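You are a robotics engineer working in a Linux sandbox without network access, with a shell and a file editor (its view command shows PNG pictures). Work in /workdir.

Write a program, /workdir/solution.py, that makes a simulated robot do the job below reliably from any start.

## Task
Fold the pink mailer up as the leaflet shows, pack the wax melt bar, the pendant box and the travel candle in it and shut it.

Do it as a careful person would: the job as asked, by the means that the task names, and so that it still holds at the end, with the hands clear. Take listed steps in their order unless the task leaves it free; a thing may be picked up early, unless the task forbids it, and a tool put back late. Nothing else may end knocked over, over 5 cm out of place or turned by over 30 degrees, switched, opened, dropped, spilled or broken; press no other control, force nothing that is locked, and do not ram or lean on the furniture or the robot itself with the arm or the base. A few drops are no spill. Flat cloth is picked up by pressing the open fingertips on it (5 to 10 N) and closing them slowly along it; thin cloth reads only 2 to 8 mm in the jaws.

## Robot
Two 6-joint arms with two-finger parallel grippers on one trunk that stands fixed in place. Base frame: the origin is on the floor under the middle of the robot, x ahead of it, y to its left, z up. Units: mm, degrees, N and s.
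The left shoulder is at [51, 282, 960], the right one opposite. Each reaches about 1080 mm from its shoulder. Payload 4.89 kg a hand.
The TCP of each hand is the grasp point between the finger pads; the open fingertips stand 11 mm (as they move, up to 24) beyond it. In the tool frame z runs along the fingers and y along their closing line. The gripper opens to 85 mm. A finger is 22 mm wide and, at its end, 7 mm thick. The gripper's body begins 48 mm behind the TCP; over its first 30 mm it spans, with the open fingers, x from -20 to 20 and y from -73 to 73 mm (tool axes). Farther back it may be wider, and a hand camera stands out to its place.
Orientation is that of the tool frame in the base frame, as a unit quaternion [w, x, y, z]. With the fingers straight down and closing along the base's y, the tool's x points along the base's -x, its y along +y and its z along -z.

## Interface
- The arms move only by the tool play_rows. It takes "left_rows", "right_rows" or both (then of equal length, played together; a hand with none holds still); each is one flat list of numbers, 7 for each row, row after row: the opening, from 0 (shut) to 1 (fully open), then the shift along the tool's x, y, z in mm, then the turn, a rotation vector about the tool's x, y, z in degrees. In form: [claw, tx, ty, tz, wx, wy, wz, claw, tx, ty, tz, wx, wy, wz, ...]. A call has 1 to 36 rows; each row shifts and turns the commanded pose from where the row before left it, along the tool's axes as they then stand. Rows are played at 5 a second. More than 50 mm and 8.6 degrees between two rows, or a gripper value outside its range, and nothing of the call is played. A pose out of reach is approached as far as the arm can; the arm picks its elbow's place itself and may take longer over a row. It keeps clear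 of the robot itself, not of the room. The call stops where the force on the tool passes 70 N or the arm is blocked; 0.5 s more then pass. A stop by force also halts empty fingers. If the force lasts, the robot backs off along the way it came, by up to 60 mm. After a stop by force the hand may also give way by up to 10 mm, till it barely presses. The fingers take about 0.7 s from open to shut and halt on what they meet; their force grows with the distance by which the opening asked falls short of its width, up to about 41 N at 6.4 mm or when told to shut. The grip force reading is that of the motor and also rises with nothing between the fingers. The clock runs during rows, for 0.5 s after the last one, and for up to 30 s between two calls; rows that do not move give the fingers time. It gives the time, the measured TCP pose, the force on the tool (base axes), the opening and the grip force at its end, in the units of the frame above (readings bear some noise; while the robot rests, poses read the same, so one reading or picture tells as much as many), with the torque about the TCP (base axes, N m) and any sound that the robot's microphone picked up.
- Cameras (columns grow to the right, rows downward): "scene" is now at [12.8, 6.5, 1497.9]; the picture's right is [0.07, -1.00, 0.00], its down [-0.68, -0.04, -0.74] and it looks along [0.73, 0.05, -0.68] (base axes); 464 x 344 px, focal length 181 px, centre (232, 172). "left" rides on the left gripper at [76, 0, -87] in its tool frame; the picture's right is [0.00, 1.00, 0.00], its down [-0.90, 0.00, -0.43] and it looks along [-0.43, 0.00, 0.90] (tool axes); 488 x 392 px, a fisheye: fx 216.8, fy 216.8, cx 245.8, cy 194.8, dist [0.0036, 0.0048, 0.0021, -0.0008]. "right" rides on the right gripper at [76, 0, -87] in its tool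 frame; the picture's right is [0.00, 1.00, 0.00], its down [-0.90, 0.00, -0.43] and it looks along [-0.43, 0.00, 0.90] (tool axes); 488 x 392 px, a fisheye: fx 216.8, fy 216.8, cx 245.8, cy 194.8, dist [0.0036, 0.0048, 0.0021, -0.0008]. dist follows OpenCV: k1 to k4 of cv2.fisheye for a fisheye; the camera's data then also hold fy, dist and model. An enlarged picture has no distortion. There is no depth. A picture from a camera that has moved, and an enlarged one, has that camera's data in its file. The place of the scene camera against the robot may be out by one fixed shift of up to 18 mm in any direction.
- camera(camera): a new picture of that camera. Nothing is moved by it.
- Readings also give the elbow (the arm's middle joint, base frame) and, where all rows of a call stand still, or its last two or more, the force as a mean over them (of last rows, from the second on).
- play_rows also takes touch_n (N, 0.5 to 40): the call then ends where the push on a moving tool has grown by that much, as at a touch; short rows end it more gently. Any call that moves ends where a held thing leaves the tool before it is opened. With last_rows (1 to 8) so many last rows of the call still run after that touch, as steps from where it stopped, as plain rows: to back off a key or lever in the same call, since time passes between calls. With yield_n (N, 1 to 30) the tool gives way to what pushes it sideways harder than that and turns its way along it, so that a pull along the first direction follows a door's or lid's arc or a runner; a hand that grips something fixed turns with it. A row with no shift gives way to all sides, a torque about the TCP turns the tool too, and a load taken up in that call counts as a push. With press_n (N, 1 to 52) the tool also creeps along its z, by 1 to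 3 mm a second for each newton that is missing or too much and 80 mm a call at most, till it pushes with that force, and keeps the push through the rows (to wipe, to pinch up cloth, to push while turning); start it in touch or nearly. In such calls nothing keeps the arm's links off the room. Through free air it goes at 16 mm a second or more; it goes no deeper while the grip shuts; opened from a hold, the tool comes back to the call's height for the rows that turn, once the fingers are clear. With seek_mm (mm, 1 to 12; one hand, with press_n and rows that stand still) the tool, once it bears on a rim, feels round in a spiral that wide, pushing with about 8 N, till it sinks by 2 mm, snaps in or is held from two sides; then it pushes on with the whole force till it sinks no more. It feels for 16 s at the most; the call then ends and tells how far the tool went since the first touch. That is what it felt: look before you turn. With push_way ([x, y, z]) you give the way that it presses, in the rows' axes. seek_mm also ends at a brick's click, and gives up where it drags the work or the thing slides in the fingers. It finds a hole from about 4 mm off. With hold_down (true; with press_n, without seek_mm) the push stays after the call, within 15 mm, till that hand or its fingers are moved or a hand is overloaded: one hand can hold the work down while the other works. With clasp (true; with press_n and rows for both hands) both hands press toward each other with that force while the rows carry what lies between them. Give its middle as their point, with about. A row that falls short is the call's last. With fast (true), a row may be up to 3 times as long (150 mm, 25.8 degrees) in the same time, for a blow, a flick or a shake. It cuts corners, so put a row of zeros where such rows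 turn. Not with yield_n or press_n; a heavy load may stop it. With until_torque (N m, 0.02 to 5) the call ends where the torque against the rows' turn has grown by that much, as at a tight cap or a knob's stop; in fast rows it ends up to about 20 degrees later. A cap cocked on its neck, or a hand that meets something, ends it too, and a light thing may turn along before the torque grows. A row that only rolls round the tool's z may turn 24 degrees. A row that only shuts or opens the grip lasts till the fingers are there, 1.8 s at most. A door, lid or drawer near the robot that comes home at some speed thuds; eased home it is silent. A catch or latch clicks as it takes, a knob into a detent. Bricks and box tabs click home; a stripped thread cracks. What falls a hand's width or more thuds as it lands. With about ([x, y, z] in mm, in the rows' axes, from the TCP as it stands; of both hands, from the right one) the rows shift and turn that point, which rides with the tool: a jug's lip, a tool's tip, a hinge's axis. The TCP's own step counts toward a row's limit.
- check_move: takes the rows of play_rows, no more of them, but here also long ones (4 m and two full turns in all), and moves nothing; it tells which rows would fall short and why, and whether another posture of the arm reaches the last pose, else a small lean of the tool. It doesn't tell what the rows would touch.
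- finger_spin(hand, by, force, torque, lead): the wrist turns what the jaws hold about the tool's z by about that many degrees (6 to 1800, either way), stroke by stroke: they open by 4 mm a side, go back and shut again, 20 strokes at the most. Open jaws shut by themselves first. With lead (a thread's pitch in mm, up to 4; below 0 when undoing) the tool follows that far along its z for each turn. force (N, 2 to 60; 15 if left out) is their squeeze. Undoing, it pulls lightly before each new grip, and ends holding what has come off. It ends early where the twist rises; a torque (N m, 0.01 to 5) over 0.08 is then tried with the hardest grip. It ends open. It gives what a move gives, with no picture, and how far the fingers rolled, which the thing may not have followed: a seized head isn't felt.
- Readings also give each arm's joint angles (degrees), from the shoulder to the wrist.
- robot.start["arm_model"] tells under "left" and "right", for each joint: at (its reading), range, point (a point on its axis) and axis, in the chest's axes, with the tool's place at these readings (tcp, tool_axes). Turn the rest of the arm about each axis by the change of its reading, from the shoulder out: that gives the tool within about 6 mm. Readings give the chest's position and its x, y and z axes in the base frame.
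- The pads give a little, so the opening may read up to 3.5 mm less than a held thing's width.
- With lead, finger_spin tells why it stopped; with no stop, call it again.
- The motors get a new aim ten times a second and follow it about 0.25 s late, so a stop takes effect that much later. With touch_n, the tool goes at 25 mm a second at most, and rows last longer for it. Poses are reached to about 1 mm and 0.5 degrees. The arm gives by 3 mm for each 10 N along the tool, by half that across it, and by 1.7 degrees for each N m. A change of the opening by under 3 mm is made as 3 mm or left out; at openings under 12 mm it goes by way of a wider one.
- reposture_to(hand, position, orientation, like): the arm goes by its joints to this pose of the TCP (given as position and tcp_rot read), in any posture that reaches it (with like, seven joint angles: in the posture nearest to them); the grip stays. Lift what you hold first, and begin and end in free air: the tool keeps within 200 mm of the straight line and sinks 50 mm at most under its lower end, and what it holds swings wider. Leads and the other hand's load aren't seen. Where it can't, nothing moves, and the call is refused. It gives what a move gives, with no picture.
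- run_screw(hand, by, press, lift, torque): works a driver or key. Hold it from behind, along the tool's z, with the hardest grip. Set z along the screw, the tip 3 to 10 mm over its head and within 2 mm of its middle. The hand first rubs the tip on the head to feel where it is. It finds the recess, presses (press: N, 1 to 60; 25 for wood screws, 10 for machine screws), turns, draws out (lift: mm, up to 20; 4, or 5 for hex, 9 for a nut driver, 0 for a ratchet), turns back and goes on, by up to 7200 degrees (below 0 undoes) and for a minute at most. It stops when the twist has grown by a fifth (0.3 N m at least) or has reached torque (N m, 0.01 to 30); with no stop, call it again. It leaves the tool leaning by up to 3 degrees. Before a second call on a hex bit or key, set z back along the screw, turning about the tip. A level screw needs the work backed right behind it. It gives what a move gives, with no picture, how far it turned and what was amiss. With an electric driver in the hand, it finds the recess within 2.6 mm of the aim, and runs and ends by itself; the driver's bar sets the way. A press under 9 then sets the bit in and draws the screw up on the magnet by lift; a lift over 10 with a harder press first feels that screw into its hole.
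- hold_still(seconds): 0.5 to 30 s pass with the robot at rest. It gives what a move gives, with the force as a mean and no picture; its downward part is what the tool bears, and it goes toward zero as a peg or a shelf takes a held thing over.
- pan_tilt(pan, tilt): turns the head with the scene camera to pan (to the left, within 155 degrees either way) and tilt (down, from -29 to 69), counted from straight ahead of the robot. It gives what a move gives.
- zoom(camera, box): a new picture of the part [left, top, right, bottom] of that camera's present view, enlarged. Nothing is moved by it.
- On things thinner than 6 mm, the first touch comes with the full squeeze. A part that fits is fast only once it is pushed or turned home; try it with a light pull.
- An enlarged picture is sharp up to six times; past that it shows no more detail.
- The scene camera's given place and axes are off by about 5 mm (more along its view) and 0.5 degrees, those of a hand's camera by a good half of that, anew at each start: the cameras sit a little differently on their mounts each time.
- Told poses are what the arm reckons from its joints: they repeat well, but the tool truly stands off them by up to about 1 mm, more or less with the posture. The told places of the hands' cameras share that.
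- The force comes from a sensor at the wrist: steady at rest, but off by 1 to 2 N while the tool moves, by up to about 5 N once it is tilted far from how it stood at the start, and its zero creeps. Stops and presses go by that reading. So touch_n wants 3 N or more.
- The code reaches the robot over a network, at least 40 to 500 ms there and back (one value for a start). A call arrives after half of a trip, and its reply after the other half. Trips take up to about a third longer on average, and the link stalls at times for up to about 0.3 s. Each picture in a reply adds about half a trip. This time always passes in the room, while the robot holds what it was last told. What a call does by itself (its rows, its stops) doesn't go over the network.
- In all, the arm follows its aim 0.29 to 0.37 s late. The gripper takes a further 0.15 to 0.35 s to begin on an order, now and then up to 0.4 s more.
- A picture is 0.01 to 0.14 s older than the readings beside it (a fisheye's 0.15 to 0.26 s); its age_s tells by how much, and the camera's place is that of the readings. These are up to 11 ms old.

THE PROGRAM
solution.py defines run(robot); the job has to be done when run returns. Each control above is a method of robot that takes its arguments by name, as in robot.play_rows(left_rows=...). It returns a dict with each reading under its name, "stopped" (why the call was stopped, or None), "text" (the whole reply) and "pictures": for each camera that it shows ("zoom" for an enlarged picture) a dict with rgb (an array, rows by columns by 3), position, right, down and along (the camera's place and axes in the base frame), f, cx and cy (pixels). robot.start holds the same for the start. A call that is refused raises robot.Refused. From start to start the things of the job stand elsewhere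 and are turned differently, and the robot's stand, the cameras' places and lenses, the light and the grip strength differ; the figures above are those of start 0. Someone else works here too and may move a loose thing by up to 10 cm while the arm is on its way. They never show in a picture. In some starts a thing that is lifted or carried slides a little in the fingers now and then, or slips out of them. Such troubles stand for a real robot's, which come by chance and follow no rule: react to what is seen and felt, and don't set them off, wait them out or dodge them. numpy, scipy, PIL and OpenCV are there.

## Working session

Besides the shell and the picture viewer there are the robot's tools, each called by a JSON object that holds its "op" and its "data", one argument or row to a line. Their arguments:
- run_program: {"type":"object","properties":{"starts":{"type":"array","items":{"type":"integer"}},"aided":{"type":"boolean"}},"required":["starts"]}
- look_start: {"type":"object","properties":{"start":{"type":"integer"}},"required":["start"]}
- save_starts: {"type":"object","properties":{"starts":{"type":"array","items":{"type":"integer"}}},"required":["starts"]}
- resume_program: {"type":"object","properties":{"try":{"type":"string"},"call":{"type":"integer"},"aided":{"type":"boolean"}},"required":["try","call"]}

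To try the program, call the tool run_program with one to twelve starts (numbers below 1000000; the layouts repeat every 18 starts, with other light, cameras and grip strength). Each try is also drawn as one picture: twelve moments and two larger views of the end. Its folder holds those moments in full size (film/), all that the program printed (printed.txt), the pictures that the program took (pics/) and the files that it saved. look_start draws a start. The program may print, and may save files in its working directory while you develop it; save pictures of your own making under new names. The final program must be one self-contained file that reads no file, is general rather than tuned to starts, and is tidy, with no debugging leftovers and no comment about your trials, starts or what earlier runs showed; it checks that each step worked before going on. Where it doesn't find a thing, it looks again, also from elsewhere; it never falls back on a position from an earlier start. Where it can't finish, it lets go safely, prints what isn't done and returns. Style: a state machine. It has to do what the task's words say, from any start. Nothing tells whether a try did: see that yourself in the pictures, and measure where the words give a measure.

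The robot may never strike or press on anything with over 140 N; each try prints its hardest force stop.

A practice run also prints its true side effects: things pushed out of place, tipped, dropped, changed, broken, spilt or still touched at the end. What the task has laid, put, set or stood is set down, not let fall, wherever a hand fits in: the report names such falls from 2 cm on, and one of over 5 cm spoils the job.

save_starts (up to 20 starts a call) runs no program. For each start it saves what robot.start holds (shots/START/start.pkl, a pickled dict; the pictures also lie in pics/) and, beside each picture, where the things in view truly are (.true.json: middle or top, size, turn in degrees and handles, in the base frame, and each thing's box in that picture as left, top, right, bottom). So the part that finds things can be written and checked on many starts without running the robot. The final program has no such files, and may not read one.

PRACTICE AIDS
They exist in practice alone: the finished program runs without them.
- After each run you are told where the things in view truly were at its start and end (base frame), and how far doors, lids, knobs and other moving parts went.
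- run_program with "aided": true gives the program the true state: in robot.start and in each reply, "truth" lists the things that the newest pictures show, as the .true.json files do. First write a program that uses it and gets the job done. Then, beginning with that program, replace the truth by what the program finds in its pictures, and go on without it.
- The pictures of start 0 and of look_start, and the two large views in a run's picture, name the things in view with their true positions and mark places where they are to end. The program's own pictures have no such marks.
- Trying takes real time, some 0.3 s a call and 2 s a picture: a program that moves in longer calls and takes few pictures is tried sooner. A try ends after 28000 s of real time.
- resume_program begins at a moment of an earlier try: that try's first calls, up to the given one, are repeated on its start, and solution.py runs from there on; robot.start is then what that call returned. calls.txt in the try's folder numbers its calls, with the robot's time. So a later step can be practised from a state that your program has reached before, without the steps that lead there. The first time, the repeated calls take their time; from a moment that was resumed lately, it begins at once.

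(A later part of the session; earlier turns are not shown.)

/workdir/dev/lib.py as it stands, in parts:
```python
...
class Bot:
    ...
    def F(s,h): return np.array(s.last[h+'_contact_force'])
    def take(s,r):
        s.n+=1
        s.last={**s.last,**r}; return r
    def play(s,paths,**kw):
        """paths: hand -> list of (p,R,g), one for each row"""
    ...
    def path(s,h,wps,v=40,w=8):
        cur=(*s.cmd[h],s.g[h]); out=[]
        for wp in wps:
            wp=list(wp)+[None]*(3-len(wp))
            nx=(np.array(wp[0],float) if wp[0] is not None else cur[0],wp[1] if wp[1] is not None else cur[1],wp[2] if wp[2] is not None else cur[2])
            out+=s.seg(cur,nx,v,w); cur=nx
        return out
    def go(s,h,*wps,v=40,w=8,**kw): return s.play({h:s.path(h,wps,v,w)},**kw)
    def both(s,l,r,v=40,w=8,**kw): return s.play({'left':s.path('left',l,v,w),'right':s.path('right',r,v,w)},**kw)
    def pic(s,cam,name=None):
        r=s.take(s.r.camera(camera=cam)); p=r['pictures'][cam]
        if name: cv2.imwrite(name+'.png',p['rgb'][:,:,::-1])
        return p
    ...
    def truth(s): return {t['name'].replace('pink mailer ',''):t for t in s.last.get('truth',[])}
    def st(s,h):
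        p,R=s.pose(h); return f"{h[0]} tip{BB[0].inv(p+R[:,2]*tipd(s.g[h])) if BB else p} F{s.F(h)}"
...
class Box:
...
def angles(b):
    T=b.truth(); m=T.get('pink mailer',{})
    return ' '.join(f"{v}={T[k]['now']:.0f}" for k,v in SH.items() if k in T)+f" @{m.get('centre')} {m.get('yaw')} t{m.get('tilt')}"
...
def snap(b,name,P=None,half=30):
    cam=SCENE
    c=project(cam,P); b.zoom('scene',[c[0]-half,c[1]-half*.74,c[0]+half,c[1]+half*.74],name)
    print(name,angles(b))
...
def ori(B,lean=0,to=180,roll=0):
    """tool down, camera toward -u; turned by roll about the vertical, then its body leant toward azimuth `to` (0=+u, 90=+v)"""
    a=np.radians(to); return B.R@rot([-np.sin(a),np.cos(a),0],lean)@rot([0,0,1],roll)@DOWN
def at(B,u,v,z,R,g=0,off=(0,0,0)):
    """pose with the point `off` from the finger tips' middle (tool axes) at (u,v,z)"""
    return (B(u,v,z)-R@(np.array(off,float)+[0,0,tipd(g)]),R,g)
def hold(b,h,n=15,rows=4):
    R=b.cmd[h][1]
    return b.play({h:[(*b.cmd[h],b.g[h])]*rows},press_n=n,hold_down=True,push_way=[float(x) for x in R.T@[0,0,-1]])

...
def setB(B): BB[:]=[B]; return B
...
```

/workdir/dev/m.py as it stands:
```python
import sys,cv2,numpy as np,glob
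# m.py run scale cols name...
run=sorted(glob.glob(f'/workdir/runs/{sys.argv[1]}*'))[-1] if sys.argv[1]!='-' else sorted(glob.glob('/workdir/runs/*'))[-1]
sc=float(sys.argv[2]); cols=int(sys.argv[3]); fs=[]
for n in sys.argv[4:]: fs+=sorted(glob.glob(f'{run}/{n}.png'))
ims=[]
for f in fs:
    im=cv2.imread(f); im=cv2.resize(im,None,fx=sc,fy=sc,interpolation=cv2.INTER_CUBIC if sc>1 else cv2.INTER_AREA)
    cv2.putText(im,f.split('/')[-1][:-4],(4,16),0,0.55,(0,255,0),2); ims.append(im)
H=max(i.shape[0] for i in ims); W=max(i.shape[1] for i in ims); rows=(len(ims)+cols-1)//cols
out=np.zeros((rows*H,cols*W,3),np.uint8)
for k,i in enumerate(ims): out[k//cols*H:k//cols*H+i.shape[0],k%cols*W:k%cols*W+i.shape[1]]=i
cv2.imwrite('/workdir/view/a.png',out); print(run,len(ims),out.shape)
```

{"op": "run_program", "data": {
  "starts": [0],
  "aided": true
}}

```text
start 0: the program ran to its end; ended at 31 s after 17 calls; force stops 0; side effects: order mailer is still touched; picture: runs/012_start0/film.png
truly, at the start (base frame, mm): pink mailer middle [772.0, 156.0, 741.0], turned -88.0 degrees; wax melt bar middle [1012.0, -197.0, 752.0], turned -73.0 degrees; pink mailer inside top [776.0, 156.0, 743.0], turned -88.0 degrees; pendant box middle [929.0, -217.0, 752.0], turned -80.0 degrees; travel candle middle [847.0, -237.0, 752.0], turned -70.0 degrees; pink mailer left front ear middle [681.0, 266.0, 741.0], turned to -0.0 degrees (shut 90.0, open 0.0); pink mailer front wall middle [685.0, 153.0, 741.0], turned to 0.0 degrees (shut 90.0, open 0.0); pink mailer left outer wall middle [767.0, 284.0, 741.0], turned to -0.0 degrees (shut 90.0, open 0.0); pink mailer left wall top middle [765.0, 321.0, 741.0], turned to 0.0 degrees (shut 90.0, open 0.0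); pink mailer left inner wall middle [764.0, 358.0, 741.0], turned to 0.0 degrees (shut 90.0, open 0.0); pink mailer right front ear middle [691.0, 39.0, 741.0], turned to -0.0 degrees (shut 90.0, open 0.0); pink mailer left back ear middle [854.0, 274.0, 741.0], turned to 0.0 degrees (shut 90.0, open 0.0); pink mailer back wall middle [860.0, 160.0, 741.0], turned to -0.0 degrees (shut 90.0, open 0.0); pink mailer right outer wall middle [778.0, 29.0, 741.0], turned to -0.0 degrees (shut 90.0, open 0.0); pink mailer right wall top middle [779.0, -8.0, 741.0], turned to 0.0 degrees (shut 90.0, open 0.0)
truly, at the end (base frame, mm): pink mailer middle [630.0, 155.0, 751.0], turned -90.0 degrees; wax melt bar middle [1012.0, -197.0, 752.0], turned -73.0 degrees; pink mailer inside top [633.0, 155.0, 753.0], turned -90.0 degrees; pendant box middle [929.0, -217.0, 752.0], turned -80.0 degrees; travel candle middle [847.0, -237.0, 752.0], turned -70.0 degrees; pink mailer front wall middle [547.0, 155.0, 720.0], turned to 0.0 degrees (shut 90.0, open 0.0); pink mailer left lid wing middle [793.0, 263.0, 810.0], turned to 0.0 degrees (shut 90.0, open 0.0); pink mailer right front ear middle [549.0, 41.0, 721.0], turned to 0.0 degrees (shut 90.0, open 0.0); pink mailer back wall middle [712.0, 155.0, 781.0], turned to -0.4 degrees (shut 90.0, open 0.0); pink mailer left front ear middle [548.0, 269.0, 720.0], turned to 0.0 degrees (shut 90.0, open 0.0); pink mailer right outer wall middle [630.0, 28.0, 751.0], turned to 0.0 degrees (shut 90.0, open 0.0); pink mailer left outer wall middle [629.0, 283.0, 750.0], turned to 0.0 degrees (shut 90.0, open 0.0); pink mailer left back ear middle [711.0, 269.0, 780.0], turned to 0.0 degrees (shut 90.0, open 0.0); pink mailer right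 back ear middle [711.0, 42.0, 781.0], turned to 0.1 degrees (shut 90.0, open 0.0); pink mailer right wall top middle [630.0, -10.0, 751.0], turned to -0.0 degrees (shut 90.0, open 0.0); pink mailer left wall top middle [629.0, 320.0, 750.0], turned to 0.0 degrees (shut 90.0, open 0.0)
truly, parts that move: pink mailer left front ear turns from 90 (shut) to 0 (open) degrees: -0 at the start, -0 to -0 on the way, 0 at the end; pink mailer front wall turns from 90 (shut) to 0 (open) degrees: 0 at the start, 0 to 0 on the way, 0 at the end; pink mailer left outer wall turns from 90 (shut) to 0 (open) degrees: -0 at the start, -0 to -0 on the way, 0 at the end; pink mailer left wall top turns from 90 (shut) to 0 (open) degrees: 0 at the start, 0 to 0 on the way, 0 at the end; pink mailer left inner wall turns from 90 (shut) to 0 (open) degrees: 0 at the start, 0 to 0 on the way, 0 at the end; pink mailer right front ear turns from 90 (shut) to 0 (open) degrees: -0 at the start, -0 to -0 on the way, 0 at the end; pink mailer left back ear turns from 90 (shut) to 0 (open) degrees: 0 at the start, 0 to 0 on the way, 0 at the end; pink mailer back wall turns from 90 (shut) to 0 (open) degrees: -0 at the start, -0.4 to -0 on the way, -0.4 at the end
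drag [772. 156. 740.] 2.0
l tip[-125.2    4.1    0.9] F[ 2.9 -0.4  7.4]
  stopped: stopped in row 1 (left hand): the held thing left the tool; the commanded pose is now the measured one
drag [638. 155. 740.] 1.0
l tip[8.8 0.7 3.1] F[ 2.4 -0.4  8.2]
drag [632. 155. 740.] 0.0
r tip[-36.4   0.1   3.9] F[-1.2 -1.1  2.7] LFE=0 RFE=0 LBE=0 RBE=0 F=0 B=-0 LO=0 RO=0 LT=0 RT=-0 LW=0 @[631.0, 155.0, 747.0] -90.0 t12
r tip[-36.1   0.1   2. ] F[ 0.9 -1.1  2.9] LFE=0 RFE=0 LBE=0 RBE=0 F=0 B=-0 LO=0 RO=0 LT=0 RT=-0 LW=0 @[630.0, 155.0, 749.0] -90.0 t18
r tip[-36.2   0.    1.1] F[-1.1 -3.   8.3] LFE=0 RFE=0 LBE=0 RBE=0 F=0 B=-0 LO=0 RO=0 LT=0 RT=-0 LW=0 @[630.0, 155.0, 751.0] -90.0 t20
s2 LFE=0 RFE=0 LBE=0 RBE=0 F=0 B=-0 LO=0 RO=0 LT=0 RT=-0 LW=0 @[630.0, 155.0, 751.0] -90.0 t20
```

```bash
cd /workdir; python3 dev/m.py - 1 3 's[0-6]'
```

```text
/workdir/runs/012_start0 3 (392, 1464, 3)
```

View /workdir/view/a.png

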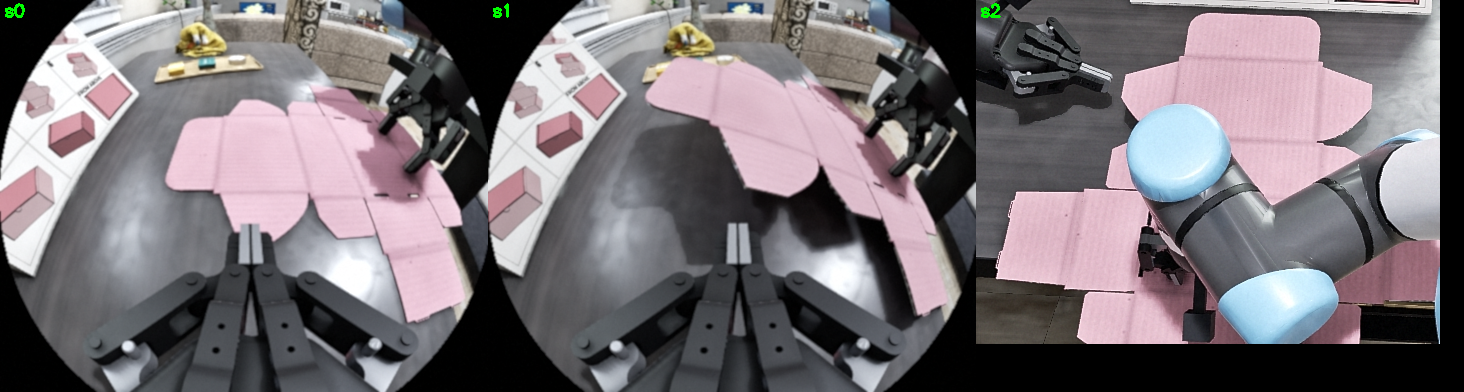

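```bash
cd /workdir
python3 - <<'E'
s=open('dev/lib.py').read()
s=s.replace("""    def go(s,h,*wps,v=40,w=8,**kw): return s.play({h:s.path(h,wps,v,w)},**kw)""","""    def go(s,h,*wps,v=40,w=8,**kw):
        r=s.play({h:s.path(h,wps,v,w)},**kw)
        if r['stopped'] and 'left the tool' in r['stopped']: r=s.play({h:s.path(h,wps,v,w)},**kw)
        return r""")
open('dev/lib.py','w').write(s)
E
cat runs/012*/calls.txt | tr '\n' ';'
cat > solution.py <<'E'
import sys; sys.path.insert(0,'/workdir/dev')
from lib import *
def run(robot):
    b=Bot(robot); B=setB(Box(631.5,155,0))
    RL=ori(B,65,90,0); H=ori(B,20,180)
    b.go('left',at(B,15,0,150,ori(B),1),at(B,200,140,150,RL),at(B,236,130,62,RL))
    b.go('right',at(B,-45,0,80,H,1,(11,0,0)),at(B,-45,0,5,H,1,(11,0,0)))
    b.go('right',at(B,-45,0,-4,H,1,(11,0,0)),v=1.5); print(b.st('right'),angles(b))
    b.go('left',at(B,236,57,62,RL),v=15); print(b.st('left'),angles(b)); b.pic('left','s0')
    H2=ori(B,38,180)
    b.go('right',at(B,-45,0,10,H,1,(11,0,0)),v=2); print(angles(b))
    b.go('right',at(B,-35,0,35,H,1,(11,0,0)),at(B,10,0,30,H2,1,(11,0,0)),v=10,w=4)
    b.go('right',at(B,10,0,3,H2,1,(11,0,0)),v=3); hold(b,'right',22); print(b.st('right'),angles(b))
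    def P(a,r=197):
        a=np.radians(a); c,s=np.cos(a),np.sin(a); back=12+8*c
        return at(B,54+r*c+back*s,57,1.3+r*s-back*c,RL)
    a0=25
    for i,a1 in enumerate((45,70,90,100,110)):
        b.play({'left':[P(a) for a in np.arange(a0,a1+.1,2.5)]}); print(a1,b.st('left'),angles(b))
        a0=a1-30 if i else 30
        b.play({'left':[P(a) for a in np.arange(a1,a0-.1,-5)]}); print('   back',angles(b))
        if i==2: snap(b,'s1',B(60,40,100),45)
    b.take(robot.hold_still(seconds=20)); print(angles(b)); b.pic('left','s2')
E
```

```text
1 2.4 s play_rows;2 3.9 s play_rows;3 5.4 s play_rows;4 9.9 s play_rows;5 11.1 s play_rows;6 12.4 s play_rows;7 14.0 s play_rows;8 15.1 s play_rows;9 16.3 s play_rows;10 21.5 s play_rows;11 25.0 s play_rows;12 25.2 s camera;13 27.1 s play_rows;14 28.5 s play_rows;15 30.0 s play_rows;16 30.3 s camera;17 30.8 s zoom;
```

{"op": "resume_program", "data": {
  "try": "runs/012_start0",
  "call": 9,
  "aided": true
}}

```text
start 0: the program ran to its end; ended at 92 s after 22 calls; force stops 0; side effects: order mailer is still touched; order mailer flap is still touched; picture: runs/013_start0/film.png
truly, at the start (base frame, mm): pink mailer middle [772.0, 156.0, 741.0], turned -88.0 degrees; wax melt bar middle [1012.0, -197.0, 752.0], turned -73.0 degrees; pink mailer inside top [776.0, 156.0, 743.0], turned -88.0 degrees; pendant box middle [929.0, -217.0, 752.0], turned -80.0 degrees; travel candle middle [847.0, -237.0, 752.0], turned -70.0 degrees; pink mailer left front ear middle [681.0, 266.0, 741.0], turned to -0.0 degrees (shut 90.0, open 0.0); pink mailer front wall middle [685.0, 153.0, 741.0], turned to 0.0 degrees (shut 90.0, open 0.0); pink mailer left outer wall middle [767.0, 284.0, 741.0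], turned to -0.0 degrees (shut 90.0, open 0.0); pink mailer left wall top middle [765.0, 321.0, 741.0], turned to 0.0 degrees (shut 90.0, open 0.0); pink mailer left inner wall middle [764.0, 358.0, 741.0], turned to 0.0 degrees (shut 90.0, open 0.0); pink mailer right front ear middle [691.0, 39.0, 741.0], turned to -0.0 degrees (shut 90.0, open 0.0); pink mailer left back ear middle [854.0, 274.0, 741.0], turned to 0.0 degrees (shut 90.0, open 0.0); pink mailer back wall middle [860.0, 160.0, 741.0], turned to -0.0 degrees (shut 90.0, open 0.0); pink mailer right outer wall middle [778.0, 29.0, 741.0], turned to -0.0 degrees (shut 90.0, open 0.0); pink mailer right wall top middle [779.0, -8.0, 741.0], turned to 0.0 degrees (shut 90.0, open 0.0)
truly, at the end (base frame, mm): pink mailer middle [629.0, 155.0, 741.0], turned -91.0 degrees; wax melt bar middle [1012.0, -197.0, 752.0], turned -73.0 degrees; pink mailer inside top [633.0, 155.0, 743.0], turned -91.0 degrees; pendant box middle [929.0, -217.0, 752.0], turned -80.0 degrees; travel candle middle [847.0, -237.0, 752.0], turned -70.0 degrees; pink mailer back wall middle [690.0, 155.0, 775.0], turned to 76.8 degrees (shut 90.0, open 0.0); pink mailer tuck flap middle [719.0, 155.0, 941.0], turned to 2.0 degrees (shut 90.0, open 0.0); pink mailer left lid wing middle [708.0, 262.0, 859.0], turned to 0.0 degrees (shut 90.0, open 0.0); pink mailer front wall middle [541.0, 156.0, 742.0], turned to 0.0 degrees (shut 90.0, open 0.0); pink mailer lid middle [707.0, 155.0, 860.0], turned to 4.0 degrees (shut 90.0, open 0.0); pink mailer right back ear middle [689.0, 41.0, 773.0], turned to 0.1 degrees (shut 90.0, open 0.0); pink mailer left back ear middle [691.0, 269.0, 773.0], turned to 0.0 degrees (shut 90.0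, open 0.0); pink mailer right outer wall middle [627.0, 28.0, 742.0], turned to 0.0 degrees (shut 90.0, open 0.0); pink mailer left outer wall middle [630.0, 283.0, 741.0], turned to 0.0 degrees (shut 90.0, open 0.0); pink mailer right front ear middle [541.0, 42.0, 742.0], turned to 0.0 degrees (shut 90.0, open 0.0); pink mailer left front ear middle [543.0, 270.0, 742.0], turned to 0.0 degrees (shut 90.0, open 0.0)
truly, parts that move: pink mailer left front ear turns from 90 (shut) to 0 (open) degrees: -0 at the start, -0 to -0 on the way, 0 at the end; pink mailer front wall turns from 90 (shut) to 0 (open) degrees: 0 at the start, 0 to 0 on the way, 0 at the end; pink mailer left outer wall turns from 90 (shut) to 0 (open) degrees: -0 at the start, -0 to -0 on the way, 0 at the end; pink mailer left wall top turns from 90 (shut) to 0 (open) degrees: 0 at the start, 0 to 0 on the way, 0 at the end; pink mailer left inner wall turns from 90 (shut) to 0 (open) degrees: 0 at the start, 0 to 0 on the way, 0 at the end; pink mailer right front ear turns from 90 (shut) to 0 (open) degrees: -0 at the start, -0 to -0 on the way, 0 at the end; pink mailer left back ear turns from 90 (shut) to 0 (open) degrees: 0 at the start, 0 to 0 on the way, 0 at the end; pink mailer back wall turns from 90 (shut) to 0 (open) degrees: -0 at the start, -0.4 to 106.2 on the way, 76.8 at the end
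r tip[-34.4   0.    1.8] F[ 0.5 -2.8  5.1] LFE=0 RFE=0 LBE=0 RBE=0 F=0 B=-0 LO=0 RO=0 lid=-0 LW=0 T=0 @[630.0, 155.0, 750.0] -90.0 t20
l tip[236.   57.   62.3] F[-1.2 -1.6 -1.1] LFE=0 RFE=0 LBE=0 RBE=0 F=0 B=-0 LO=0 RO=0 lid=-0 LW=0 T=0 @[630.0, 155.0, 750.0] -90.0 t20
LFE=0 RFE=0 LBE=0 RBE=0 F=0 B=-0 LO=0 RO=0 lid=0 LW=0 T=0 @[629.0, 155.0, 750.0] -90.0 t19
r tip[20.4 -0.1 11.2] F[ 3.7 -5.5 21.1] LFE=0 RFE=0 LBE=0 RBE=0 F=0 B=18 LO=0 RO=0 lid=11 LW=0 T=1 @[629.0, 155.0, 741.0] -91.0 t0
45 l tip[205.6  56.9 128.1] F[ 0.1 -1.4 -2.2] LFE=0 RFE=0 LBE=0 RBE=0 F=0 B=38 LO=0 RO=0 lid=11 LW=0 T=2 @[629.0, 155.0, 741.0] -91.0 t0
   back LFE=0 RFE=0 LBE=0 RBE=0 F=0 B=27 LO=0 RO=0 lid=6 LW=0 T=2 @[629.0, 155.0, 741.0] -91.0 t0
70 l tip[135.   56.4 181.4] F[ 0.3 -2.2 -2.1] LFE=0 RFE=0 LBE=0 RBE=0 F=0 B=63 LO=0 RO=0 lid=10 LW=0 T=2 @[629.0, 155.0, 741.0] -91.0 t0
   back LFE=0 RFE=0 LBE=0 RBE=0 F=0 B=38 LO=0 RO=0 lid=4 LW=0 T=2 @[629.0, 155.0, 741.0] -91.0 t0
90 l tip[ 66.3  56.1 197.4] F[ 0.7 -1.7 -1. ] LFE=0 RFE=0 LBE=0 RBE=0 F=0 B=84 LO=0 RO=0 lid=9 LW=0 T=2 @[629.0, 155.0, 741.0] -91.0 t0
   back LFE=0 RFE=0 LBE=0 RBE=0 F=0 B=57 LO=0 RO=0 lid=4 LW=0 T=2 @[629.0, 155.0, 741.0] -91.0 t0
s1 LFE=0 RFE=0 LBE=0 RBE=0 F=0 B=57 LO=0 RO=0 lid=4 LW=0 T=2 @[629.0, 155.0, 741.0] -91.0 t0
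100 l tip[ 30.1  56.3 197. ] F[ 0.1 -2.5 -0.9] RFE=0 LBE=0 RBE=0 F=0 B=95 LO=0 RO=0 lid=7 LW=0 RW=0 T=2 @[629.0, 155.0, 741.0] -91.0 t0
   back LFE=0 RFE=0 LBE=0 RBE=0 F=0 B=67 LO=0 RO=0 lid=4 LW=0 T=2 @[629.0, 155.0, 741.0] -91.0 t0
110 l tip[ -4.7  56.5 190. ] F[ 0.2 -1.5 -0.8] RFE=0 LBE=0 RBE=0 F=0 B=106 LO=0 RO=0 lid=6 LW=0 RW=0 T=2 @[629.0, 155.0, 741.0] -91.0 t0
   back LFE=0 RFE=0 LBE=0 RBE=0 F=0 B=77 LO=0 RO=0 lid=4 LW=0 T=2 @[629.0, 155.0, 741.0] -91.0 t0
LFE=0 RFE=0 LBE=0 RBE=0 F=0 B=77 LO=0 RO=0 lid=4 LW=0 T=2 @[629.0, 155.0, 741.0] -91.0 t0
```

```bash
cd /workdir; python3 dev/m.py - 1 3 's[0-6]'
```

```text
/workdir/runs/013_start0 3 (392, 1464, 3)
```

View /workdir/view/a.png

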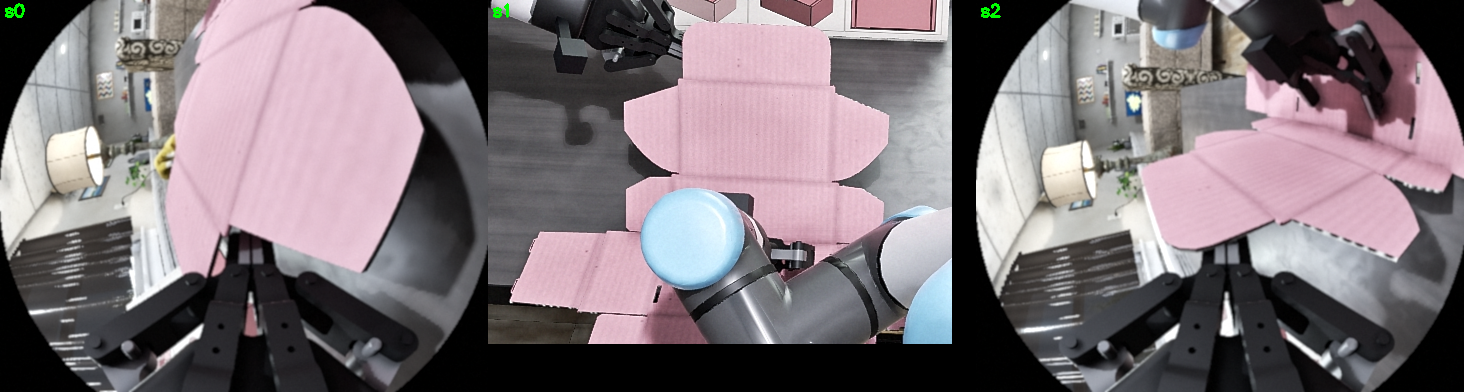

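```bash
cd /workdir; tail -4 runs/013*/calls.txt | tr '\n' ';'
cat > solution.py <<'E'
import sys; sys.path.insert(0,'/workdir/dev')
from lib import *
def run(robot):
    b=Bot(robot); B=setB(Box(629,155,-.7))
    RL=ori(B,65,90,0); H=ori(B,20,180)
    def P(a,r=197):
        a=np.radians(a); c,s=np.cos(a),np.sin(a); back=12+8*c
        return at(B,54+r*c+back*s,57,1.3+r*s-back*c,RL)
    for a1 in (70,60,50,40):
        b.go('left',P(a1),v=12); print(a1,angles(b))
    b.go('left',(b.cmd['left'][0]+[0,120,0],)); print(angles(b))
    b.go('right',at(B,0,0,30,b.cmd['right'][1],1),at(B,-120,-80,120,ori(B,50,180),0))
    HL=ori(B,35,90)
    b.go('left',at(B,40,200,150,HL),at(B,35,50,100,HL),at(B,35,50,5,HL,0,(0,6,0))); hold(b,'left',20); print(b.st('left'))
    RF=ori(B,55,180)
    def Q(a,r=50):
        a=np.radians(a); return at(B,-54-r*np.cos(a),-40,1.3+r*np.sin(a),RF,0,(-11,0,0))
    b.go('right',at(B,-150,-40,60,RF),at(B,-150,-40,-30,RF),Q(-20)); b.pic('left'); a0=-20
    for i,a1 in enumerate((20,45,70,90,110,130)):
        b.play({'right':[Q(a) for a in np.arange(a0,a1+.1,5)]}); print(a1,b.st('right'),angles(b))
        a0=max(-10,a1-75)
        b.play({'right':[Q(a) for a in np.arange(a1,a0-.1,-7.5)]}); print('   back',angles(b))
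    b.take(robot.hold_still(seconds=20)); print(angles(b)); b.pic('left','s2');  snap(b,'s1',B(0,0,60),45)
E
```

```text
28 68.3 s play_rows;29 70.7 s play_rows;30 91.4 s hold_still;31 91.7 s camera;
```

{"op": "resume_program", "data": {
  "try": "runs/013_start0",
  "call": 31,
  "aided": true
}}

```text
start 0: the program ran to its end; ended at 176 s after 25 calls; force stops 0; side effects: order mailer is still touched; order mailer front is still touched; picture: runs/014_start0/film.png
truly, at the start (base frame, mm): pink mailer middle [772.0, 156.0, 741.0], turned -88.0 degrees; wax melt bar middle [1012.0, -197.0, 752.0], turned -73.0 degrees; pink mailer inside top [776.0, 156.0, 743.0], turned -88.0 degrees; pendant box middle [929.0, -217.0, 752.0], turned -80.0 degrees; travel candle middle [847.0, -237.0, 752.0], turned -70.0 degrees; pink mailer left front ear middle [681.0, 266.0, 741.0], turned to -0.0 degrees (shut 90.0, open 0.0); pink mailer front wall middle [685.0, 153.0, 741.0], turned to 0.0 degrees (shut 90.0, open 0.0); pink mailer left outer wall middle [767.0, 284.0, 741.0], turned to -0.0 degrees (shut 90.0, open 0.0); pink mailer left wall top middle [765.0, 321.0, 741.0], turned to 0.0 degrees (shut 90.0, open 0.0); pink mailer left inner wall middle [764.0, 358.0, 741.0], turned to 0.0 degrees (shut 90.0, open 0.0); pink mailer right front ear middle [691.0, 39.0, 741.0], turned to -0.0 degrees (shut 90.0, open 0.0); pink mailer left back ear middle [854.0, 274.0, 741.0], turned to 0.0 degrees (shut 90.0, open 0.0); pink mailer back wall middle [860.0, 160.0, 741.0], turned to -0.0 degrees (shut 90.0, open 0.0); pink mailer right outer wall middle [778.0, 29.0, 741.0], turned to -0.0 degrees (shut 90.0, open 0.0); pink mailer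 right wall top middle [779.0, -8.0, 741.0], turned to 0.0 degrees (shut 90.0, open 0.0)
truly, at the end (base frame, mm): pink mailer middle [632.0, 153.0, 751.0], turned -82.0 degrees; wax melt bar middle [1012.0, -197.0, 752.0], turned -73.0 degrees; pink mailer inside top [637.0, 154.0, 752.0], turned -82.0 degrees; pendant box middle [929.0, -217.0, 752.0], turned -80.0 degrees; travel candle middle [847.0, -237.0, 752.0], turned -70.0 degrees; pink mailer front wall middle [551.0, 142.0, 779.0], turned to 21.3 degrees (shut 90.0, open 0.0); pink mailer left back ear middle [698.0, 277.0, 756.0], turned to 0.0 degrees (shut 90.0, open 0.0); pink mailer back wall middle [715.0, 165.0, 757.0], turned to 37.9 degrees (shut 90.0, open 0.0); pink mailer left outer wall middle [616.0, 280.0, 753.0], turned to 2.5 degrees (shut 90.0, open 0.0); pink mailer right front ear middle [568.0, 30.0, 778.0], turned to 0.0 degrees (shut 90.0, open 0.0); pink mailer left wall top middle [611.0, 317.0, 754.0], turned to -0.0 degrees (shut 90.0, open 0.0); pink mailer left lid wing middle [777.0, 281.0, 796.0], turned to 0.0 degrees (shut 90.0, open 0.0); pink mailer lid middle [791.0, 175.0, 796.0], turned to -0.8 degrees (shut 90.0, open 0.0); pink mailer left front ear middle [537.0, 255.0, 778.0], turned to 0.0 degrees (shut 90.0, open 0.0); pink mailer left inner wall middle [606.0, 353.0, 756.0], turned to -0.0 degrees (shut 90.0, open 0.0); pink mailer right outer wall middle [650.0, 27.0, 752.0], turned to 1.7 degrees (shut 90.0, open 0.0)
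truly, parts that move: pink mailer left front ear turns from 90 (shut) to 0 (open) degrees: -0 at the start, -0 to -0 on the way, 0 at the end; pink mailer front wall turns from 90 (shut) to 0 (open) degrees: 0 at the start, 0 to 21.3 on the way, 21.3 at the end; pink mailer left outer wall turns from 90 (shut) to 0 (open) degrees: -0 at the start, -0 to 6.1 on the way, 2.5 at the end; pink mailer left wall top turns from 90 (shut) to 0 (open) degrees: 0 at the start, 0 to 0 on the way, -0 at the end; pink mailer left inner wall turns from 90 (shut) to 0 (open) degrees: 0 at the start, 0 to 0 on the way, -0 at the end; pink mailer right front ear turns from 90 (shut) to 0 (open) degrees: -0 at the start, -0 to -0 on the way, 0 at the end; pink mailer left back ear turns from 90 (shut) to 0 (open) degrees: 0 at the start, 0 to 0 on the way, 0 at the end; pink mailer back wall turns from 90 (shut) to 0 (open) degrees: -0 at the start, -0.4 to 106.2 on the way, 37.9 at the end
70 LFE=0 RFE=0 LBE=0 RBE=0 F=0 B=68 LO=0 RO=0 lid=3 LW=0 T=2 @[629.0, 155.0, 741.0] -91.0 t0
60 LFE=0 RFE=0 LBE=0 RBE=0 F=0 B=59 LO=0 RO=0 lid=2 LW=0 T=2 @[629.0, 155.0, 741.0] -91.0 t0
50 LFE=0 RFE=0 LBE=0 RBE=0 F=0 B=50 LO=0 RO=0 lid=1 LW=0 T=2 @[629.0, 155.0, 741.0] -91.0 t0
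40 LFE=0 RFE=0 LBE=0 RBE=0 F=0 B=49 LO=0 RO=0 lid=1 LW=0 T=1 @[629.0, 155.0, 741.0] -91.0 t0
LFE=0 RFE=0 LBE=0 RBE=0 F=0 B=49 LO=0 RO=0 RT=-0 lid=1 LW=0 @[629.0, 155.0, 741.0] -91.0 t0
l tip[35.3 46.   3.9] F[-6.  -2.5 20.8]
20 r tip[-107.   -41.4    9.8] F[-2.  -4.6 -1.6] LFE=0 RFE=0 LBE=0 F=11 B=47 LO=2 RO=1 LT=0 LI=0 lid=0 LW=0 @[624.0, 155.0, 748.0] -90.0 t7
   back LFE=0 RFE=0 LBE=0 F=6 B=47 LO=1 RO=1 LT=0 LI=0 lid=0 LW=0 @[623.0, 155.0, 742.0] -90.0 t0
45 r tip[-95.5 -40.9  26.9] F[-1.6 -3.6 -2.1] LFE=0 RFE=0 LBE=0 F=14 B=46 LO=3 RO=1 LT=0 LI=0 lid=0 LW=0 @[626.0, 155.0, 753.0] -90.0 t13
   back LFE=0 RFE=0 LBE=0 F=8 B=46 LO=1 RO=1 LT=0 LI=0 lid=0 LW=0 @[624.0, 155.0, 742.0] -90.0 t0
70 r tip[-81.  -41.7  41.4] F[-12.  -10.5   1.2] LFE=0 RFE=0 LBE=0 F=18 B=46 LO=4 RO=2 LT=0 LI=0 lid=0 LW=0 @[629.0, 154.0, 757.0] -89.0 t17
   back LFE=0 RFE=0 LBE=0 F=8 B=45 LO=1 RO=1 LT=0 LI=0 lid=0 LW=0 @[626.0, 155.0, 741.0] -89.0 t0
90 r tip[-68.8 -42.9  44.6] F[-25.1 -21.1   5.2] LFE=0 RFE=0 LBE=0 F=19 B=44 LO=4 RO=2 LT=-0 LI=-0 lid=-0 LW=0 @[638.0, 157.0, 758.0] -85.0 t18
   back LFE=0 RFE=0 LBE=0 F=16 B=44 LO=1 RO=1 LT=-0 LI=-0 lid=-0 LW=0 @[630.0, 156.0, 743.0] -86.0 t1
110 r tip[-45.2 -40.3  39.8] F[-5.3 -5.  -1.7] LFE=0 RFE=0 LBE=0 F=17 B=42 LO=6 RO=2 LT=-0 LI=-0 lid=-0 LW=0 @[639.0, 154.0, 763.0] -84.0 t24
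   back LFE=0 RFE=0 LBE=0 F=20 B=40 LO=1 RO=1 LT=-0 LI=-0 lid=-0 LW=0 @[631.0, 154.0, 746.0] -84.0 t5
130 r tip[-29.2 -40.4  30.4] F[-4.3 -6.  -1.3] LFE=0 RFE=0 LBE=0 F=20 B=38 LO=6 RO=2 LT=-0 LI=-0 lid=-1 LW=0 @[640.0, 153.0, 764.0] -81.0 t24
   back LFE=0 RFE=0 LBE=0 F=20 B=38 LO=3 RO=2 LT=-0 LI=-0 lid=-1 LW=0 @[633.0, 153.0, 752.0] -82.0 t11
LFE=0 RFE=0 LBE=0 F=21 B=38 LO=2 RO=2 LT=-0 LI=-0 lid=-1 LW=0 @[632.0, 153.0, 751.0] -82.0 t11
s1 LFE=0 RFE=0 LBE=0 F=21 B=38 LO=2 RO=2 LT=-0 LI=-0 lid=-1 LW=0 @[632.0, 153.0, 751.0] -82.0 t11
```

```bash
cd /workdir
cat > solution.py <<'E'
import sys; sys.path.insert(0,'/workdir/dev')
from lib import *
def run(robot):
    b=Bot(robot); B=setB(Box(631.5,155,0))
    HL=ori(B,40,30,0)
    b.go('left',at(B,18,20,100,ori(B),0),at(B,18,20,60,HL),at(B,18,20,5,HL,0,(-11,6,0))); hold(b,'left',25); print(b.st('left'))
    RF=ori(B,55,200)
    def Q(a,r=52):
        a=np.radians(a); return at(B,-54-r*np.cos(a)-1.5*np.sin(a),-25,1.3+r*np.sin(a)-1.5*np.cos(a),RF,0,(-11,0,0) if a<1.9 else (11,0,0))
    b.go('right',at(B,-160,-25,100,RF),at(B,-160,-25,-30,RF),Q(-20)); b.pic('right'); a0=-20; F0=b.F('right')
    fa=lambda: b.truth()['front wall']['now']
    for i,a1 in enumerate((15,30,60,90,110,130,150,168)):
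        b.play({'right':[Q(a) for a in np.arange(a0,a1+.1,5 if a1-a0>30 else 2.5)]+[Q(a1)]*3}); print(a1,'F',np.array(b.last['right_mean force'])-F0,'angle',fa(),'tilt',b.truth()['pink mailer']['tilt'],end=' ')
        a0=max(-10,a1*.35-10)
        b.play({'right':[Q(a) for a in np.linspace(a1,a0,12)]}); print('-> rest',fa())
    b.take(robot.hold_still(seconds=20)); print(angles(b));  snap(b,'s1',B(0,0,60),45)
E
```

```text
(no output)
```

{"op": "resume_program", "data": {
  "try": "runs/012_start0",
  "call": 9,
  "aided": true
}}

```text
start 0: the program ran to its end; ended at 112 s after 22 calls; force stops 0; side effects: order mailer is still touched; picture: runs/015_start0/film.png
truly, at the start (base frame, mm): pink mailer middle [772.0, 156.0, 741.0], turned -88.0 degrees; wax melt bar middle [1012.0, -197.0, 752.0], turned -73.0 degrees; pink mailer inside top [776.0, 156.0, 743.0], turned -88.0 degrees; pendant box middle [929.0, -217.0, 752.0], turned -80.0 degrees; travel candle middle [847.0, -237.0, 752.0], turned -70.0 degrees; pink mailer left front ear middle [681.0, 266.0, 741.0], turned to -0.0 degrees (shut 90.0, open 0.0); pink mailer front wall middle [685.0, 153.0, 741.0], turned to 0.0 degrees (shut 90.0, open 0.0); pink mailer left outer wall middle [767.0, 284.0, 741.0], turned to -0.0 degrees (shut 90.0, open 0.0); pink mailer left wall top middle [765.0, 321.0, 741.0], turned to 0.0 degrees (shut 90.0, open 0.0); pink mailer left inner wall middle [764.0, 358.0, 741.0], turned to 0.0 degrees (shut 90.0, open 0.0); pink mailer right front ear middle [691.0, 39.0, 741.0], turned to -0.0 degrees (shut 90.0, open 0.0); pink mailer left back ear middle [854.0, 274.0, 741.0], turned to 0.0 degrees (shut 90.0, open 0.0); pink mailer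 back wall middle [860.0, 160.0, 741.0], turned to -0.0 degrees (shut 90.0, open 0.0); pink mailer right outer wall middle [778.0, 29.0, 741.0], turned to -0.0 degrees (shut 90.0, open 0.0); pink mailer right wall top middle [779.0, -8.0, 741.0], turned to 0.0 degrees (shut 90.0, open 0.0)
truly, at the end (base frame, mm): pink mailer middle [634.0, 155.0, 741.0], turned -90.0 degrees; wax melt bar middle [1012.0, -197.0, 752.0], turned -73.0 degrees; pink mailer inside top [637.0, 155.0, 743.0], turned -90.0 degrees; pendant box middle [929.0, -217.0, 752.0], turned -80.0 degrees; travel candle middle [847.0, -237.0, 752.0], turned -70.0 degrees; pink mailer front wall middle [578.0, 155.0, 775.0], turned to 87.8 degrees (shut 90.0, open 0.0); pink mailer back wall middle [722.0, 156.0, 742.0], turned to 0.0 degrees (shut 90.0, open 0.0); pink mailer right front ear middle [566.0, 44.0, 774.0], turned to -32.0 degrees (shut 90.0, open 0.0); pink mailer left outer wall middle [632.0, 283.0, 742.0], turned to 0.0 degrees (shut 90.0, open 0.0); pink mailer left back ear middle [719.0, 270.0, 742.0], turned to 0.0 degrees (shut 90.0, open 0.0); pink mailer left front ear middle [565.0, 265.0, 774.0], turned to -32.0 degrees (shut 90.0, open 0.0); pink mailer left wall top middle [632.0, 320.0, 742.0], turned to 0.0 degrees (shut 90.0, open 0.0); pink mailer right back ear middle [721.0, 42.0, 742.0], turned to 0.1 degrees (shut 90.0, open 0.0); pink mailer right outer wall middle [635.0, 28.0, 742.0], turned to 0.1 degrees (shut 90.0, open 0.0); pink mailer lid middle [808.0, 156.0, 742.0], turned to -0.0 degrees (shut 90.0, open 0.0); pink mailer left lid wing middle [807.0, 264.0, 742.0], turned to 0.0 degrees (shut 90.0, open 0.0)
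truly, parts that move: pink mailer left front ear turns from 90 (shut) to 0 (open) degrees: -0 at the start, -65.6 to -0 on the way, -32 at the end; pink mailer front wall turns from 90 (shut) to 0 (open) degrees: 0 at the start, 0 to 157.5 on the way, 87.8 at the end; pink mailer left outer wall turns from 90 (shut) to 0 (open) degrees: -0 at the start, -0 to -0 on the way, 0 at the end; pink mailer left wall top turns from 90 (shut) to 0 (open) degrees: 0 at the start, 0 to 0 on the way, 0 at the end; pink mailer left inner wall turns from 90 (shut) to 0 (open) degrees: 0 at the start, 0 to 0 on the way, 0 at the end; pink mailer right front ear turns from 90 (shut) to 0 (open) degrees: -0 at the start, -65.6 to -0 on the way, -32 at the end; pink mailer left back ear turns from 90 (shut) to 0 (open) degrees: 0 at the start, 0 to 0 on the way, 0 at the end; pink mailer back wall turns from 90 (shut) to 0 (open) degrees: -0 at the start, -0 to -0 on the way, 0 at the end
l tip[ 9.8 14.9  8.5] F[-7.2 -1.4 25.5]
15 F [-0.7  0.3 -4.2] angle 18.7 tilt 0 -> rest 6.2
30 F [-0.5  0.  -3.7] angle 29.7 tilt 0 -> rest 12.1
60 F [-2.6 -0.5 -3.5] angle 56.4 tilt 0 -> rest 26.9
90 F [-3.5 -1.1  0.4] angle 87.3 tilt 0 -> rest 43.8
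110 F [-1.5  0.9  0.1] angle 113.8 tilt 0 -> rest 58.8
130 F [-1.2  0.1  2.2] angle 129.6 tilt 0 -> rest 68.9
150 F [-8.8 -3.9  9.7] angle 144.0 tilt 0 -> rest 78.8
168 F [-11.5  -4.   19.3] angle 157.5 tilt 0 -> rest 87.8
LFE=-32 RFE=-32 LBE=0 RBE=0 F=88 B=0 LO=0 RO=0 LT=0 lid=-0 LW=0 @[633.0, 155.0, 741.0] -90.0 t0
s1 LFE=-32 RFE=-32 LBE=0 RBE=0 F=88 B=0 LO=0 RO=0 LT=0 lid=-0 LW=0 @[633.0, 155.0, 741.0] -90.0 t0
```

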